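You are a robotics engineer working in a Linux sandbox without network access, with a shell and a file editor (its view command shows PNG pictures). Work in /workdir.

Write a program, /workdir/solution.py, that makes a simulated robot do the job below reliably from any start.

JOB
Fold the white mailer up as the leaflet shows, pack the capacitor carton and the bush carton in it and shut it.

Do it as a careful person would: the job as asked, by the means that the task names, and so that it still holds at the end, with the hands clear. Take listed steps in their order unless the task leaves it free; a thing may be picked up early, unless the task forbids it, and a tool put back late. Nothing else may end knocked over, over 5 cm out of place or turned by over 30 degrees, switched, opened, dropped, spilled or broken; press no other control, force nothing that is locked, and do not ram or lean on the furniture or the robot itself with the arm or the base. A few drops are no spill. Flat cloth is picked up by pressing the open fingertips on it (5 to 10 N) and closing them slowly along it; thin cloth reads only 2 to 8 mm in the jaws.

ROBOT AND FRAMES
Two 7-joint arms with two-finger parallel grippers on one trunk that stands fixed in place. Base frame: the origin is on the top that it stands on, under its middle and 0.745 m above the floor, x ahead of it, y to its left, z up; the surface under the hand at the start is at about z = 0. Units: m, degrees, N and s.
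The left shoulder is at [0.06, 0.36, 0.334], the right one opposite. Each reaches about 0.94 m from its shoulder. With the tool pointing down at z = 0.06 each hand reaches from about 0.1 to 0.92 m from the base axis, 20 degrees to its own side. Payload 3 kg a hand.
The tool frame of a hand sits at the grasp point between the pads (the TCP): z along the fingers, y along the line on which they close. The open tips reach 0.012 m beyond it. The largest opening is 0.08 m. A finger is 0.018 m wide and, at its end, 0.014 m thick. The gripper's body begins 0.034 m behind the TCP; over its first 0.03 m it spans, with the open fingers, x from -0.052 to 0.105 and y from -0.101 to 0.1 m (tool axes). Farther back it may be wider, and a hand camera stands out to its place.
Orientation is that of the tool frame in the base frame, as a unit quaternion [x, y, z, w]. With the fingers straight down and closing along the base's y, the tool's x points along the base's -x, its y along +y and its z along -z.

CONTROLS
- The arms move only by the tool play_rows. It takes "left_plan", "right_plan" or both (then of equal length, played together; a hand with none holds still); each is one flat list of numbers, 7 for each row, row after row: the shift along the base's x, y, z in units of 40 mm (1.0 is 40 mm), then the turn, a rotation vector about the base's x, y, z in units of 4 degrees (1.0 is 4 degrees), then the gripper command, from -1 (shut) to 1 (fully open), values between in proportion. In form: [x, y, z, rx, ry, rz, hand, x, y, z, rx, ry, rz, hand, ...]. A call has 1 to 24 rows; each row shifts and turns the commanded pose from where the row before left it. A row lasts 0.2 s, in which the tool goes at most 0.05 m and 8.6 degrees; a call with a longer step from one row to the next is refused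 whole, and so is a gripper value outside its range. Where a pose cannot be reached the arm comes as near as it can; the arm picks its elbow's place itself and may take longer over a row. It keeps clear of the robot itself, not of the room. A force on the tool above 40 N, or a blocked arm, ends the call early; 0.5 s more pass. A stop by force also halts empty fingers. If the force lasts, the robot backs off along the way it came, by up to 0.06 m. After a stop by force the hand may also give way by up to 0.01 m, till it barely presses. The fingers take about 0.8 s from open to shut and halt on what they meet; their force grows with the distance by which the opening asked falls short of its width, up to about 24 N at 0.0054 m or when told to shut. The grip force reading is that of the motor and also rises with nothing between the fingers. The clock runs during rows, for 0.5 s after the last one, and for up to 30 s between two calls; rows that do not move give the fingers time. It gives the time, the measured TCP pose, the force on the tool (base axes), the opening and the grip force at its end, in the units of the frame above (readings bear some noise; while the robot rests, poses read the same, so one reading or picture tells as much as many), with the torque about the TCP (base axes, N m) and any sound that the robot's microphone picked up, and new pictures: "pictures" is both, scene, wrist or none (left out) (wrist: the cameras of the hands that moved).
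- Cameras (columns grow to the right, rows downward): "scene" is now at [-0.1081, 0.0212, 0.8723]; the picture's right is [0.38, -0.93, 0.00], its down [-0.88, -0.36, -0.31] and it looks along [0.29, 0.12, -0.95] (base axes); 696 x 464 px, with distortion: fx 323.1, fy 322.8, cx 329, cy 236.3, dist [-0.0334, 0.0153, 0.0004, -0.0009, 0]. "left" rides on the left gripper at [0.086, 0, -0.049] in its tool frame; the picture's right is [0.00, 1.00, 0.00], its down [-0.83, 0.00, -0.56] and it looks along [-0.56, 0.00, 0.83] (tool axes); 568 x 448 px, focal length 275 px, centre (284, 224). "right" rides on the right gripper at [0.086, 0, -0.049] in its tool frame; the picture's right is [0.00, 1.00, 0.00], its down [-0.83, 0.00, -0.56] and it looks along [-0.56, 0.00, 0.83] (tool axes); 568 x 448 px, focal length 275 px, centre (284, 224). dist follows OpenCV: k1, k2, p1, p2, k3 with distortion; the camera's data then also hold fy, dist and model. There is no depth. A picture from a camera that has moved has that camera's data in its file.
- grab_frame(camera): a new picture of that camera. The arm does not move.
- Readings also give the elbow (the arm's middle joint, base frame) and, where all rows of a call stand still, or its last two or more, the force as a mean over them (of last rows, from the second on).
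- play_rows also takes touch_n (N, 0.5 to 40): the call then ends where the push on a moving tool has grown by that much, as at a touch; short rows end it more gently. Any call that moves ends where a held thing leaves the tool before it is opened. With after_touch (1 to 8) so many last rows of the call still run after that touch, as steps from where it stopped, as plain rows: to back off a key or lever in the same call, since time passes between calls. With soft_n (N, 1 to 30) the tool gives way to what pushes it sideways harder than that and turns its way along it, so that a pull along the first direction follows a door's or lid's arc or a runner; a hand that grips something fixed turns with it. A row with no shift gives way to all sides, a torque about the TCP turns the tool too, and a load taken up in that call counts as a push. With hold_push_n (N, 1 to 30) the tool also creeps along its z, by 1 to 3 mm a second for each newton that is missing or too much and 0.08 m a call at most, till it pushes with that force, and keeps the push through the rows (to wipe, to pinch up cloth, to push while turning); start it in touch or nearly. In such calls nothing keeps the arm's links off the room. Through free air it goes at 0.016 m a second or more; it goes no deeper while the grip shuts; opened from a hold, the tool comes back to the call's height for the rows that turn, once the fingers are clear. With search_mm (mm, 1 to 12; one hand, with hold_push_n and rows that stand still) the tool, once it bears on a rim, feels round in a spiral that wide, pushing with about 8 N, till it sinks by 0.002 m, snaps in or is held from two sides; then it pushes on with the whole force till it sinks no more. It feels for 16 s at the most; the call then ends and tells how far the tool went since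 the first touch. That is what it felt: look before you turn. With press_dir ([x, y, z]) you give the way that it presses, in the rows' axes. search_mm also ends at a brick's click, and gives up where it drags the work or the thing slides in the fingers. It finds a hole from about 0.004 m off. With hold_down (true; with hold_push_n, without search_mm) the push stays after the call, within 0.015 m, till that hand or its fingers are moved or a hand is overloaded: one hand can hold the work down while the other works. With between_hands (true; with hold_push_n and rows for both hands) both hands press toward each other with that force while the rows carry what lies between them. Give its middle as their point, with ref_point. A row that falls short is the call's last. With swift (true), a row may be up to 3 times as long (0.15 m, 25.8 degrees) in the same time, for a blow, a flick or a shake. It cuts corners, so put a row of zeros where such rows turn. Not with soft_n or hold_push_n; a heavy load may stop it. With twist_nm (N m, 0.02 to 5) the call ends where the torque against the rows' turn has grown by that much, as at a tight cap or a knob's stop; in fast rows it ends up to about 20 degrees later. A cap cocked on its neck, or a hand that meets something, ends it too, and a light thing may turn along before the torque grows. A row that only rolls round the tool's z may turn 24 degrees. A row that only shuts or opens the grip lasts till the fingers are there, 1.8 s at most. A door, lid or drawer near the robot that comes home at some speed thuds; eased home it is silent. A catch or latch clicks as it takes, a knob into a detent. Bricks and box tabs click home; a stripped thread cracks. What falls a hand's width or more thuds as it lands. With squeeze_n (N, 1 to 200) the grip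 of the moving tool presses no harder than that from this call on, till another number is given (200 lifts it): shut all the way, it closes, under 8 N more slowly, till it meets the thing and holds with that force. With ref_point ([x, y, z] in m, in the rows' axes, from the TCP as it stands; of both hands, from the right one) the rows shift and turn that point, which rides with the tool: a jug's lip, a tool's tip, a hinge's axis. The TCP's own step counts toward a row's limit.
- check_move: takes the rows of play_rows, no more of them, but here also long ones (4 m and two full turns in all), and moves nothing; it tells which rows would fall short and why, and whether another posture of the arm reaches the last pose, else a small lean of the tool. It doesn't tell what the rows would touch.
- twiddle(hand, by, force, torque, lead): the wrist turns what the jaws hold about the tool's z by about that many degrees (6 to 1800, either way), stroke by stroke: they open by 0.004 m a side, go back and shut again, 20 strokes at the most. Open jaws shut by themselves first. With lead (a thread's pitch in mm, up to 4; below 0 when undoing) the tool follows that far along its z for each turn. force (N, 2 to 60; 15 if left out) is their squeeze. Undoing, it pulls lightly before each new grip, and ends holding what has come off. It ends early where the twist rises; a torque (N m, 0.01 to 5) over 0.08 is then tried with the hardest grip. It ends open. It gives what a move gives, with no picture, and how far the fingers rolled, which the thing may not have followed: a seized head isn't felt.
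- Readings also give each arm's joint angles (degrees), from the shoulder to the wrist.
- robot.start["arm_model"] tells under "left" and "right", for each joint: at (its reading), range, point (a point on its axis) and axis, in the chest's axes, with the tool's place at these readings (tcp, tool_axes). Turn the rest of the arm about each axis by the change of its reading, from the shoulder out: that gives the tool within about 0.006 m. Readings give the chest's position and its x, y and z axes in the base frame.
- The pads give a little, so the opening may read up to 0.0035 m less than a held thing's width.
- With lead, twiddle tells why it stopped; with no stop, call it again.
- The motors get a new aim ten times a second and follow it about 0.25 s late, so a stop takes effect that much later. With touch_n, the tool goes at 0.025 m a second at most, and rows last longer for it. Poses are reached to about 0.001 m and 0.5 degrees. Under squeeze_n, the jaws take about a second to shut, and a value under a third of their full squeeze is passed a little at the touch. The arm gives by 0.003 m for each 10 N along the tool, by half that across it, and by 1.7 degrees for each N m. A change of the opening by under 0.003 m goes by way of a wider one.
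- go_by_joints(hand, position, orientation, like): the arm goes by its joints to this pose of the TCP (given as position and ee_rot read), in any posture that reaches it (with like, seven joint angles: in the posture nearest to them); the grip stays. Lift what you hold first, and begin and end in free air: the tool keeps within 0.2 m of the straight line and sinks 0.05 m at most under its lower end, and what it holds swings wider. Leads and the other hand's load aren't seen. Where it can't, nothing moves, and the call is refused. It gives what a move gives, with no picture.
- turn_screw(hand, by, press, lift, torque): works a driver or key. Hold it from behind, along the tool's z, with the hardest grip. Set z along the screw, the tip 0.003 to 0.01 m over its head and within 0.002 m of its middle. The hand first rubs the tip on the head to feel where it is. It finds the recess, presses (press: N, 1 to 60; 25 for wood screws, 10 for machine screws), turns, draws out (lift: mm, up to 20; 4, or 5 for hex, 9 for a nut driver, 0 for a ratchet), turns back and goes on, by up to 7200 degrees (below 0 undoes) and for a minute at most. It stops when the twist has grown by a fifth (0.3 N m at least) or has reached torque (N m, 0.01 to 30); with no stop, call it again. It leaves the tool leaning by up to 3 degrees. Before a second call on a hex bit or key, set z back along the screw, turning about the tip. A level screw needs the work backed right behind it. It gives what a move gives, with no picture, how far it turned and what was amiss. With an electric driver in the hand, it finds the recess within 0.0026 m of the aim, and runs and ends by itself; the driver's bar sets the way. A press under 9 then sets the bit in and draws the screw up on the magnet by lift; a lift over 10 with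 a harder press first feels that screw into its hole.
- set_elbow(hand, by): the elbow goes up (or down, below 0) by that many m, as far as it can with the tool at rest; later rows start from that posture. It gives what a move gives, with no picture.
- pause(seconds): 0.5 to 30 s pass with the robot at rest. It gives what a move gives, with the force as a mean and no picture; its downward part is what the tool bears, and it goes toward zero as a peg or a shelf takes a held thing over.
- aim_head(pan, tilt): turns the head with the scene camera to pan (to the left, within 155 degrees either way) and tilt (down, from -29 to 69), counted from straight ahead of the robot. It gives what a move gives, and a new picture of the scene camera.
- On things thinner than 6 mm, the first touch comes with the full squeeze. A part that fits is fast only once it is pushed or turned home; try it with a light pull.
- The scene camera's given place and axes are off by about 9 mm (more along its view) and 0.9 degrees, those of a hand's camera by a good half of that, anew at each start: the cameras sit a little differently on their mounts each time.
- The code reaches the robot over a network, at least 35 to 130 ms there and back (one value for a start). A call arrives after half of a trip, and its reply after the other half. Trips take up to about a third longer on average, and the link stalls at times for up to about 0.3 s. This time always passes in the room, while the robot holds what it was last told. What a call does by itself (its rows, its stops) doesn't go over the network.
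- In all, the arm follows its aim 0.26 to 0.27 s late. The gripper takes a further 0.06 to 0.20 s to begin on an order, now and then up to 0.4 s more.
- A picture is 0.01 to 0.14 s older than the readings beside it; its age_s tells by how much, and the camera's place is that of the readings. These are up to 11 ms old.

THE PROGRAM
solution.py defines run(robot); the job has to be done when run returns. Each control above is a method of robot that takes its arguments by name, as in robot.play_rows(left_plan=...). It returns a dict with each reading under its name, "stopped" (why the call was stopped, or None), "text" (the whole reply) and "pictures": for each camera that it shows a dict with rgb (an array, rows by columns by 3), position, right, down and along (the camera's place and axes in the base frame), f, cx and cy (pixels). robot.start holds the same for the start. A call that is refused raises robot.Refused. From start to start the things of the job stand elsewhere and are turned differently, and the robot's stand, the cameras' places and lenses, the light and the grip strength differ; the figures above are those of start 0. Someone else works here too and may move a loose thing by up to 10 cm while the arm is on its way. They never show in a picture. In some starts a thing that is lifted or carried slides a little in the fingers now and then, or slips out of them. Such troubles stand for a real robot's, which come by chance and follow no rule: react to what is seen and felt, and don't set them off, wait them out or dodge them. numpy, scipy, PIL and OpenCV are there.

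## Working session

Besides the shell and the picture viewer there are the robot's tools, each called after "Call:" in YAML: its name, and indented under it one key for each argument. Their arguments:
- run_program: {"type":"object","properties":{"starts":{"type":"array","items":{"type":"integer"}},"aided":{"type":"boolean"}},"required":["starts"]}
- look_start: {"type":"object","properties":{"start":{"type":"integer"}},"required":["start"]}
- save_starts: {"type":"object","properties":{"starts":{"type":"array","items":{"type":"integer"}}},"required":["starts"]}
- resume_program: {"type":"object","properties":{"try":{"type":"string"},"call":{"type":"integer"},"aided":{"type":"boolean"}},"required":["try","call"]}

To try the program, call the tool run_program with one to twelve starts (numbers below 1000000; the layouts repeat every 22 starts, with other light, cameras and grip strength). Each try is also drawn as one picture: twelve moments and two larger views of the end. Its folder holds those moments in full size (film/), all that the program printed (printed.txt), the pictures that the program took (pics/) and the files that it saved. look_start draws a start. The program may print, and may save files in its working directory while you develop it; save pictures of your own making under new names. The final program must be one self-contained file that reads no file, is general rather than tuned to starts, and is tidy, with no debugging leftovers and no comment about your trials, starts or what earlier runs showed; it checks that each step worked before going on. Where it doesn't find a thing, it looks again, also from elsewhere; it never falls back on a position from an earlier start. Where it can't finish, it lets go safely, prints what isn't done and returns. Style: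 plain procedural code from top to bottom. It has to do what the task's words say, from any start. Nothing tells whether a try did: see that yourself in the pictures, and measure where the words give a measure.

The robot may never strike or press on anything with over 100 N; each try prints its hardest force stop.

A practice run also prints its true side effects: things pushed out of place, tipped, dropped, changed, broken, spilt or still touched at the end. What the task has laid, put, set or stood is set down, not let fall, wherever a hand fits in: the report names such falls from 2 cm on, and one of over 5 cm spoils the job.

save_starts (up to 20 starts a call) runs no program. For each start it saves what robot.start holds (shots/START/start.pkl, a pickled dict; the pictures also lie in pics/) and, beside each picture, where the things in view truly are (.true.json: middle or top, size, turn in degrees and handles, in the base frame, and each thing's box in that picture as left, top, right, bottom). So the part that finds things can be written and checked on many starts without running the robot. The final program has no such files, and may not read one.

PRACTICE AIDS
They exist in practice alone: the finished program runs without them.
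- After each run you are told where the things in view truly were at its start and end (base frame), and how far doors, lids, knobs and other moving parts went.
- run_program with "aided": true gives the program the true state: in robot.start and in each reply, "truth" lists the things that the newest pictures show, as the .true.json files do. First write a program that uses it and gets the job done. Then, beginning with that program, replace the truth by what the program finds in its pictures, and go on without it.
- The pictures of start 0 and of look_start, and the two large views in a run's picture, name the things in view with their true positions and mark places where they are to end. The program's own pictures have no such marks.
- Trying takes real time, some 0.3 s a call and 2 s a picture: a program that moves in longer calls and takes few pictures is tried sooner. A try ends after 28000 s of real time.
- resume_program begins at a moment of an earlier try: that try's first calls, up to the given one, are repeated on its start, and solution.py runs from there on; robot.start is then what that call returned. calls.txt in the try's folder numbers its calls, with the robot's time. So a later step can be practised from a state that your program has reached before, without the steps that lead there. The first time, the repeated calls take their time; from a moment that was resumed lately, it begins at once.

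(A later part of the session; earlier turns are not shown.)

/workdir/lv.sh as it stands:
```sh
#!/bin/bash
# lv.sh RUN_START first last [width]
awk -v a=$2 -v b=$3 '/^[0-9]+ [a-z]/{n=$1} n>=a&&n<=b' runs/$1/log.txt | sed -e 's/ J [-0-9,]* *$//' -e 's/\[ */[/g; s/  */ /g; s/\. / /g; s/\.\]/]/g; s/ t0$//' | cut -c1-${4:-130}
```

```bash
cd /workdir && cat /tmp/w2p.py | tail -30; echo ------; cat /tmp/w2.py; echo ------; cat /tmp/w1.py; echo ------; cat /tmp/s1.py; echo -----; cat /tmp/lrun.py
```

```text
CASES=[(1,1,0,1.5,0),(1,.65,0,1.5,0),(1.2,.8,1.5,0,0),(1.2,.8,-1.5,2.7,0),(.6,.8,-1.5,2.7,0),(1.5,.8,0,1.5,0),(1,.8,0,1.5,28),(.4,1,0,1.5,0)]
def W(angle, heading, lean_x, y=100, depth=16, off=0, ly=19):
    radius = 151.5 - (y - 77) * .35 + off
    return at(-52.5 - radius * cosd(angle), y, 1.5 + radius * sind(angle), heading, lean_x, ly, 80, finger=-1, by=(9, 0, -depth))
def e(o=-.5):
    return [W(13,30,-4,depth=-30,off=10),W(13,30,-4,off=8),W(13,30,-4,off=o)]+[W(a,h,-4,off=o) for a,h in ((20,36),(28,45),(36,55),(45,65),(55,72),(65,78))]+[W(75,84,-4,108,18),W(85,88,-1,117,20),W(92,90,2,123,22)]
C0=CASES
def f():
    return [W(13,26,-2,depth=-30,off=8),W(13,26,-2,off=7),W(13,26,-2,off=0)]+[W(a,h,l,off=o) for a,h,l,o in ((20,30,-3,.7),(28,36,-4,1.5),(36,46,-5,2.2),(45,60,-5,2.5),(55,72,-5,2.5),(65,78,-5,1))]+[W(75,84,-5,108,18),W(85,88,-1,117,20),W(92,90,2,123,22)]
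if sys.argv[1]=="old": CASES=CASES[:1]
------
exec(open('/tmp/lrun.py').read())
layout(7)
def on_wing(angle, heading, lean_x, lean_y, y=125.5, depth=14, off=0, extra=0):
    radius = 133 + (125.5 - y) * .35 + extra
    return at(-52.5 - radius * cosd(angle), y, 1.5 + radius * sind(angle), heading, lean_x, lean_y, 80, finger=-1, by=(0, off, -depth))
def trial(a,P,verbose=False):
    mu,soft,ex,ey,w0=a
    r=start((294,-114,0),kin=False,peaks={'back wall':39,'front wall':135,'right lid wing':w0/.56+10}); now.latched=set()
    for i in range(r.m.ngeom):
        if '.tip' in r.m.geom(i).name: r.m.geom_friction[i,0]=mu
    ix={j.name:i for i,j in enumerate(r.J)}
    r.My[ix['right lid wing']]*=soft
    global show
    show=lambda *a:0
    glide('right', at(28, -124, 90, -160, gap=80), at(10, -126, 14, -160, gap=80), swing=-60)
    press_down(at(28, -124, 0, -160, -3.8, -1.4, 80)); look('left'); now.box=now.box+[ex,ey,0]
    glide('left', at(-104, 106, 150, 15, gap=80)); r.hide='R.tip|ear/.outer'; r.contacts(); out=[]
    for pose in P():
        go('left',pose,step=12); f=true_folds()
        out.append(f"{f['back']:.0f}{f['lid']:+.0f}/{f['wing',1]:.0f}/{np.linalg.norm(force('left')):.0f}")
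        if a==CASES[0]: X=sim.spheres('left',r.j['left']); D_=np.hypot(X[:,0],X[:,1])-X[:,3]-22; print(f'{D_.min():.0f}#{D_.argmin()},j6={r.j["left"][5]:.0f}',end=' ',flush=True)
    c=[x for x in r.contacts().split() if not re.search(r':[0-2]\.\d$',x) and (x[0]!='!' or x[1]=='L')]
    return f'{a} '.replace(', ',',')+' '.join(out[2:])+' '+' '.join(x for x in c if 'tip-' not in x)
CASES=[(1,1,0,0,0),(1,.7,0,0,0),(1,.8,0,2.5,0),(1,.8,0,-2,0),(.6,.8,0,2,0),(1.4,.8,0,0,0),(1.4,.9,-2,2,0),(1.2,.8,2,0,0),(1,.8,0,0,28),(.5,1,-2,2,0)]
def old():
    return [on_wing(14, 12, -4, 18.5, depth=-30, off=15),on_wing(14, 12, -4, 18.5, depth=18, off=10),on_wing(14, 16, -4, 18.5, depth=18, off=1), on_wing(23, 20, -4, 19, depth=15),
       on_wing(32, 25, -4.5, 19, depth=12), on_wing(34, 45, -5, 19), on_wing(36, 68, -5, 19),on_wing(40, 68, -6, 19, 105),*[on_wing(*row) for row in np.vstack([
        np.linspace([40, 68, -6, 20, 105, 14], [75, 85, -6, 20, 108, 18], 5),np.linspace([79, 86, -4, 20, 109, 19], [92, 90, 2, 20, 114, 22], 3)])]]
exec(open('/tmp/w2p.py').read())
from multiprocessing import Pool
for n in sys.argv[1:]:
    print(n); print('\n'.join(Pool(2).starmap(trial,[(cc,eval(n)) for cc in CASES])))
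------
exec(open('/tmp/lrun.py').read())
def trial(a):
    mu,soft,ex,ey=a
    global check,show,look
    r=start((294,-114,0),kin=False,peaks={'back wall':39,'front wall':135}); now.latched=set()
    for i in range(r.m.ngeom):
        if '.tip' in r.m.geom(i).name: r.m.geom_friction[i,0]=mu
    ix={j.name:i for i,j in enumerate(r.J)}
    r.My[ix['right lid wing']]*=soft
    out=[]
    def check(c,t):
        if not c: out.append('FAIL '+t)
    def look(*a,**k):
        look0(*a,**k); now.box=true_box()+[ex,ey,0]
    def show(h,tag=''):
        f=true_folds(); out.append(f"{tag[:4]} B{f['back']:.0f} l{f['lid']:.0f} w{f['wing',1]:.0f}/{np.degrees(r.peak[ix['right lid wing']]):.0f} F{np.linalg.norm(force(h)):.0f}")
        if DRAW: r.draw(tag,views=((180,5),(90,85)),size=320,sc=1.3,at=(-150,100,70))
        if tag=='wing': raise Halt
    r.hide='R.tip|ear/.outer'; r.contacts()
    try: raise_back()
    except Halt: pass
    if DRAW: r.write('/tmp/sheet.png')
    c=[x for x in r.contacts().split() if not re.search(r':[0-2]\.\d$',x) and '~' not in x]
    return f'{a} '+' | '.join(out)+' '+' '.join(c)
look0=look
DRAW=len(sys.argv)>1
from multiprocessing import Pool
print('\n'.join([trial(eval(sys.argv[1]))] if DRAW else Pool(2).map(trial,[(1,1,0,0),(1,.8,0,0),(1,.65,0,0),(1,1,0,2.5),(1,.8,0,2.5),(1,.8,0,-2),(.6,1,0,0),(.6,.8,0,2),(1.4,.8,0,0),(1.4,1,-2,2)])))
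------
exec(open('/tmp/lrun.py').read())
def trial(a,P):
    mu,tk,lid,tuck,ex=a
    R={'front wall':85,'back wall':91,'lid':lid,'tuck flap':tuck}
    for n in ('right ','left '): R.update({n+'front ear':92,n+'back ear':92,n+'outer wall':89,n+'wall top':88,n+'inner wall':90,n+'lid wing':99})
    r=start((167,0,0),kin=False,peaks={k:v/.56+10 for k,v in R.items()}); now.latched=set()
    ix={j.name:i for i,j in enumerate(r.J)}
    for i in range(r.m.ngeom):
        n=r.m.geom(i).name
        if '.tip' in n: r.m.geom_friction[i,0]=mu
        if ' ear' in n: r.m.geom_contype[i]=r.m.geom_conaffinity[i]=0
        if n=='table': r.m.geom_friction[i,0]=.37
    for k in R:
        if 'wall' in k: r.My[ix[k]]*=20
    r.m.body_mass[r.m.body('white mailer').id]+=.08
    r.My[ix['tuck flap']]*=tk
    wait(1); look_at_lid(); out=[]
    glide('right', rear(42, 175)); r.hide='tip./tuck|inner|walltop/.wing'; r.contacts()
    way=P()
    go('right',*way[:2],step=5); carry(np.array([107.,0,0]),'right'); now.box=np.array([107.,0,0]); now.box[0]=true_box()[0]+4+ex
    for pose in P()[1:]:
        go('right',pose,step=4); f=true_folds()
        out.append(f"{f['lid']:.0f}/{f['tuck']:.0f}/{np.linalg.norm(force('right')):.0f}({-52.5+101*sind(f['lid'])+51*sind(f['lid']+f['tuck']):.0f},{60.5+101*cosd(f['lid'])+51*cosd(f['lid']+f['tuck']):.0f})")
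    c=[x for x in r.contacts().split() if not re.search(r':[0-1]\.\d$',x) and x[0]!='!' and 'foot' not in x]
    return f'{a} '.replace(', ',',')+f'{true_box()[0]:.0f} '+' '.join(out)+' '+' '.join(c)
CASES=[(.4,1,47,58,0),(.6,1,47,58,0),(1,1,47,58,0),(1,1.3,50,55,1),(.6,1.3,50,55,1),(.7,.8,43,60,-4),(1.3,1,44,50,0)]
def old(): return [rear(45,125),rear(47,106),rear(42,92),rear(41,80),rear(43,70,20,-4)]
def new(): return [rear(45,125),rear(47,106),rear(37,92),rear(36,80),rear(39,70,20,-4)]
def T(lid,tuck,d=37,lx=18,ly=0):
    return rear(-56.5+101*sind(lid)+d*sind(lid+tuck)-1.5*cosd(lid+tuck),60.5+101*cosd(lid)+d*cosd(lid+tuck)+1.5*sind(lid+tuck),lx,ly)
def n2(d=37): return [T(47,58,d),T(54,66,d),T(56,85,d),T(57,105,d),T(60,112,d),rear(39,66,20,-4)]
def n3(): return n2(43)
def n4(): return n2(31)
def n5(d=27): return [T(now.fold['lid']-1,now.fold['tuck'],d),T(52,72,d),T(53,90,d),T(55,108,d),T(61,112,d),rear(39,70,20,-4)]
if os.environ.get('C'): CASES=eval(os.environ['C'])
from multiprocessing import Pool
for n_ in sys.argv[1:]:
    print(n_); print('\n'.join(Pool(2).starmap(trial,[(cc,eval(n_)) for cc in CASES])))
-----
import sys,os; sys.path.insert(0,'/workdir/dev'); os.makedirs('/tmp/w',exist_ok=True); os.chdir('/tmp/w')
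from sim import Sim
exec(open('/tmp/prog.py').read()); print=_print
import re
AM=eval(re.search(r'^AM = (.*)$',open('/workdir/dev/lib1.py').read(),re.M).group(1))
Sim.check_move=lambda s,**k:{'text':''}
def start(box,peaks={},kin=True):
    Sim.kin=kin; r=Sim(box,peaks); r.start['arm_model']=AM; r.start['pictures']={c:{'rgb':0} for c in ('scene','left','right')}; begin(r); from_truth(); return r
def _se(s,hand,by):
    import kin; p=measured(hand); js=[posture(hand,p,w) for w in range(-60,61,10)]
    s.j[hand]=list(max(js,key=lambda j:kin.fk(hand,np.radians(j))[2][3][2])); return s.reply()
Sim.set_elbow=_se
import sim
OFF={**dict.fromkeys((1,14),(350,-450)),**dict.fromkeys((2,8,9,10,15),(350,-350)),**dict.fromkeys((7,12,13,17,18),(300,-400)),**dict.fromkeys((11,20),(400,-400))}
def layout(s):
    if s in OFF: x,y=OFF[s]; sim.BOXES['pole']=[((x+65,y+538,-99),(900,y+578,530))]
    else: sim.BOXES['pole']=[((-900,-578,-99),(-65,-538,530))]
_press=press
def press(*a): _press(*a); now.clicks=2
```

```bash
cd /workdir && ./lv.sh 127_start2 13 13 200 | head -70; cat src/e_debug.py | cut -c1-260
```

```text
13 rolling the right wall in t 604.9 box [196.5 33.8 15.9]
 held l 55,66,25 F -2,3,10 w2 fe-=81 o-=43 t-=1 i-=31 @199,32,16 t1
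 v40r m0.83 e[-2.4 3.4 0.1] p1
 over r -2,-91,59 F -0,1,3 w58 fe-=90 o-=90 t-=14 i-=88 @200,31,16
 rolled r -3,-76,56 F 0,1,2 w35 t-=11 i-=101 @200,31,16
 astride r -1,-73,27 F 0,3,0 w45 o-=88 t-=-9 i-=138 @200,31,16
 press 13.0 38.6 r 0,-80,20 F 2,5,21 w39 B=84 o-=90 t-=-6 i-=144 @202,27,17
 press 11.4 38.6 r 0,-80,20 F 1,3,27 w39 @202,27,17
 press 11.6 38.6 r 0,-79,20 F 3,2,24 w39 @202,27,17
 press 13.0 38.4 r 0,-81,20 F 2,10,19 w38 @202,26,17
 press 11.0 37.9 r 0,-81,20 F 2,7,25 w38 t-=-3 @202,26,17
 press 10.7 37.9 r 0,-82,20 F 3,9,25 w38 @202,26,17
 press 13.0 38.4 r -0,-80,20 F 1,7,20 w38 t-=-7 @202,26,17
 press 11.3 38.2 r 0,-80,20 F -2,2,27 w38 i-=146 @202,27,17
 press 11.7 38.2 r 0,-80,20 F 0,0,25 w38 @202,27,17
 press 13.0 38.3 r 1,-82,20 F -0,12,15 w38 t-=-5 i-=144 @203,25,17
 press 10.0 38.2 r 1,-82,20 F 0,9,24 w38 @203,25,17
 press 9.5 37.8 r 1,-82,20 F 2,9,27 w38 t-=-3 @203,26,17
 press 13.0 38.3 r 0,-80,20 F -0,3,21 w38 t-=-8 i-=146 @202,27,17
 press 11.5 38.3 r 1,-80,20 F 1,2,27 w38 @202,27,17
 press 11.6 38.2 r 1,-79,20 F 0,0,24 w38 @202,27,17
 press 13.0 38.2 r 1,-81,20 F 1,9,18 w38 t-=-5 @203,26,17
 press 10.7 38.0 r 1,-81,20 F 1,9,21 w38 i-=145 @203,26,17
 press 9.4 37.7 r 1,-82,20 F 0,7,27 w38 t-=-4 @203,26,17
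 press 13.0 38.3 r 1,-80,20 F -1,3,20 w38 t-=-8 i-=147 @203,27,17
 press 11.3 38.3 r 1,-80,20 F -0,0,24 w38 @202,27,17
 press 10.6 38.3 r 1,-80,20 F -1,-1,27 w38 @202,27,17
 press 13.0 38.1 r 1,-81,20 F -1,8,16 w38 B=86 t-=-6 @203,26,17
 press 10.1 37.8 r 1,-81,20 F -3,8,25 w38 i-=145 @203,26,17
 press 9.8 37.9 r 1,-81,20 F -1,4,26 w38 t-=-4 @203,27,17
 press 13.0 38.4 r 1,-80,20 F -0,3,21 w38 t-=-8 i-=147 @203,27,17
 press 11.5 38.4 r 1,-80,20 F -3,1,25 w38 @203,27,17
 press 11.1 38.4 r 1,-80,20 F -2,-1,25 w38 @203,27,17
 press 13.0 38.1 r 2,-82,20 F 2,10,15 w38 t-=-6 @203,25,17
 press 10.0 37.8 r 2,-82,20 F -1,11,24 w38 t-=-4 i-=145 @203,25,17
 press 9.4 37.6 r 2,-83,20 F -1,10,24 w38 @203,25,17
 press 13.0 38.4 r 1,-80,20 F -0,4,17 w38 t-=-8 i-=147 @203,27,17
 press 10.4 38.3 r 1,-80,20 F -3,-2,28 w38 @203,27,17
 press 11.0 38.3 r 2,-79,20 F -2,-2,25 w38 @203,28,17
 press 13.0 37.8 r 2,-82,20 F -1,9,16 w38 t-=-6 @204,26,17
 press 10.0 37.8 r 2,-82,20 F -3,7,25 w38 i-=145 @204,26,17
 press 9.7 37.6 r 2,-82,20 F -2,6,25 w38 t-=-4 @204,26,18
While rolling the right wall in: the tabs did not click
 TROUBLE l 55,53,29 F -12,-22,20 w3 o-=85 i-=130 @210,12,21 t18
 TROUBLE r 7,-82,77 F 11,22,-19 w47 @210,12,21 t18
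13 rolling the right wall in t 738.8 box [196.6 34.4 16.1]
 v41l m0.84 e[-1.1 1 0 ] p5
 hop refused left [235 120 69 108 3 5 50] [124 -10 -86 173 -34 8 1] it found no way there; nothing moved
 !! ["left hand out of reach, approached as far as the arm can: row 2 (row 2: the arm would meet the robot's body; short by 0.005 m and 0.0 degrees)"]
While rolling the right wall in: out of reach
 TROUBLE l 57,66,65 F 0,1,-0 w50 t+=82 i+=98 fe-=82 be-=82 @202,39,18
 TROUBLE r 69,-222,220 F 0,-0,1 w80 @202,39,18
13 rolling the right wall in t 756.5 box [200.9 40 18 ]
 v42l m0.84 e[-1.1 0.9 0.1] p1
 hop refused left [235 120 69 108 3 5 50] [124 -10 -86 173 -34 8 1] it found no way there; nothing moved
 !! ["left hand out of reach, approached as far as the arm can: row 2 (row 2: the arm would meet the robot's body; short by 0.004 m and 0.0 degrees)"]
While rolling the right wall in: out of reach
 TROUBLE l 57,66,65 F -0,-0,1 w50 @202,39,18
 TROUBLE r 69,-222,220 F 0,-1,0 w80 @202,39,18
13 rolling the right wall in t 774.5 box [200.9 39.9 18.1]
 v43l m0.84 e[-0.9 1 0 ] p1
 hop refused left [235 120 69 108 3 5 50] [124 -10 -86 173 -34 8 0] it found no way there; nothing moved
 !! ["left hand out of reach, approached as far as the arm can: row 3 (row 3: the arm would meet the robot's body; short by 0.005 m and 0.0 degrees)"]
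While rolling the right wall in: out of reach
 TROUBLE l 57,65,62 F -0,-0,0 w50 @202,39,18
 TROUBLE r 68,-223,220 F 0,-1,-0 w80 @202,39,18
Not done: rolling the right wall in, packing the capacitor carton, packing the bush carton, folding the right wing, folding the left wing, folding the tuck flap, drawing the mailer near, creasing the 


import pickle
np.set_printoptions(precision=1, suppress=True, linewidth=220)
D = SimpleNamespace(T={}, seen=set(), n=0, calls=0, log=[], step='', stop=99, troubles=0, limit=1, save=True)
class Halt(BaseException): pass
TN = {'front': 'front wall', 'back': 'back wall', 'lid': 'lid', 'tuck': 'tuck flap'}
for _s, _n in ((1, 'right '), (-1, 'left ')):
    TN.update({(k, _s): _n + v for k, v in (('front ear', 'front ear'), ('back ear', 'back ear'), ('outer', 'outer wall'), ('top', 'wall top'), ('inner', 'inner wall'), ('wing', 'lid wing'))})
def short(k): return {'front': 'F', 'back': 'B'}.get(k, k) if isinstance(k, str) else ''.join(w[0] for w in k[0].split()) + '+-'[k[1] < 0]
_print = print
def print(*a):
    open('log.txt', 'a').write(' '.join(map(str, a)) + '\n')
    if str(a[0]).startswith(('While', 'Not done', 'The mailer')): _print(' '.join(map(str, a))[:160])
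def take_truth(r):
    D.seen = set()
    for t in r.get('truth', []):
        n = t['name'].replace('white mailer ', ''); o = D.T.get(n, t); D.T[n] = t; D.seen.add(n)
        if 'now' not in t and 'centre' in t and n != 'white mailer' and 'carton' not in n and np.linalg.norm(np.subtract(o['centre'], t['centre'])) > .003: print('   MOVED', n, o['centre'], t['centre'])
def true_box():
    t = D.T['white mailer']; return np.array([t['centre'][0]*1000, t['centre'][1]*1000, wrap(t['yaw']-90)])
def true_folds(): return {k: D.T[n]['now'] for k, n in TN.items() if n in D.seen}
def save_view(r, camera, tag):
    D.n += 1
    if 'pictures' in r and D.save:
        p = dict(r['pictures'][camera]); p['rgb'] = cv2.imencode('.png', p['rgb'])[1]
        pickle.dump(dict(pic=p, camera=camera, tag=tag, step=D.step, truth=dict(D.T), seen=D.seen, aim={h: measured(h) for h in SIDE}, box=now.box, fold=dict(now.fold), reading={k: v for k, v in now.reading.items() if k not in ('pictures', 'truth')}, mounts=no
def debug_view(r, camera):
    take_truth(r); f = __import__('sys')._getframe(2); save_view(r, camera, f.f_locals.get('worked_on') or f.f_locals.get('name'))
def debug_fit(view, best, worked_on):
    if 'white mailer' not in D.T: return print(f'  v{D.n}{view.camera[0]} m{best.share:.2f}', best.state[:3], *[f'{short(k)}={a:.0f}' for k, a in zip(NAMES, best.state[3:]) if k in worked_on])
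    e = best.state[:3] - true_box(); e[2] = wrap(e[2]); f = true_folds(); p = np.abs(wrap(now.box - true_box())).max()
    print(f'  v{D.n}{view.camera[0]} m{best.share:.2f} e{e} p{p:.0f}'.replace('  ', ' '), *[f'{short(k)}={a:.0f}/{f.get(k, -1):.0f}' for k, a in zip(NAMES, best.state[3:]) if k in worked_on or abs(a - f.get(k, a)) > 8], *[f"tilt{D.T['white mailer']['tilt']}"] 
def debug_carton(name, view, size, score, place):
    t = D.T.get(name); e = None
    if t and place is not None: e = place - [t['centre'][0]*1000, t['centre'][1]*1000, t['yaw']]; e[2] = wrap(e[2], 180); e = np.round(e)
    print(f' v{D.n} {name[:4]} {score:.2f} h{size[2]}', None if place is None else np.round(place), 'e', e)
def debug_reply(r):
    take_truth(r); open('texts.txt', 'a').write(r['text'] + '\n====\n')
    odd = [l[:170] for l in r['text'].split('\n') if any(w in l for w in ('short', 'sound', 'leant', 'heard', 'stopped'))]
    if odd: print('   !!', odd)
def show(h, tag=''):
    m = measured(h); t = D.T.get('white mailer'); I = lambda v: ','.join(f'{x:.0f}' for x in v); f = true_folds()
    last = D.__dict__.setdefault('last', {}); ch = {k: v for k, v in f.items() if abs(v - last.get(k, 0)) > 1.5}; last.update(ch)
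    print(' ', tag, h[0], I(in_box(m)[:3]), 'F', I(force(h)), f'w{m[6]:.0f}', ' '.join(f'{short(k)}={v:.0f}' for k, v in ch.items()), f"@{I(true_box())} t{t.get('tilt')}" if t else '', 'J', I(now.reading[h + '_joint angles']), now.robot.contacts() if hasattr(t
def debug_step(n, title):
    if hasattr(type(now.robot), 'contacts'): print('   ', now.robot.contacts())
    n += D.first; D.step = title; print(n, title, 't', now.reading.get('time_s'), 'box', now.box)
    pickle.dump(({k: v for k, v in now.__dict__.items() if k not in ('robot', 'reading')}, now.reading.get('time_s')), open(f's{n:02d}.pkl', 'wb'))
    if n >= D.stop: raise Halt
def debug_trouble():
    for h in SIDE: show(h, 'TROUBLE')
    D.troubles += 1
    if D.troubles >= D.limit: raise Halt
D.first = 0; D.state = None
_run, _begin = run, begin
def begin(robot):
    take_truth(robot.start)
    if not D.state: return _begin(robot)
    now.robot = robot; now.reading = robot.pause(seconds=.5); now.__dict__.update(pickle.loads(D.state)[0])
def run(robot):
    del STEPS[:D.first]
    try: _run(robot)
    except Halt: pass
```

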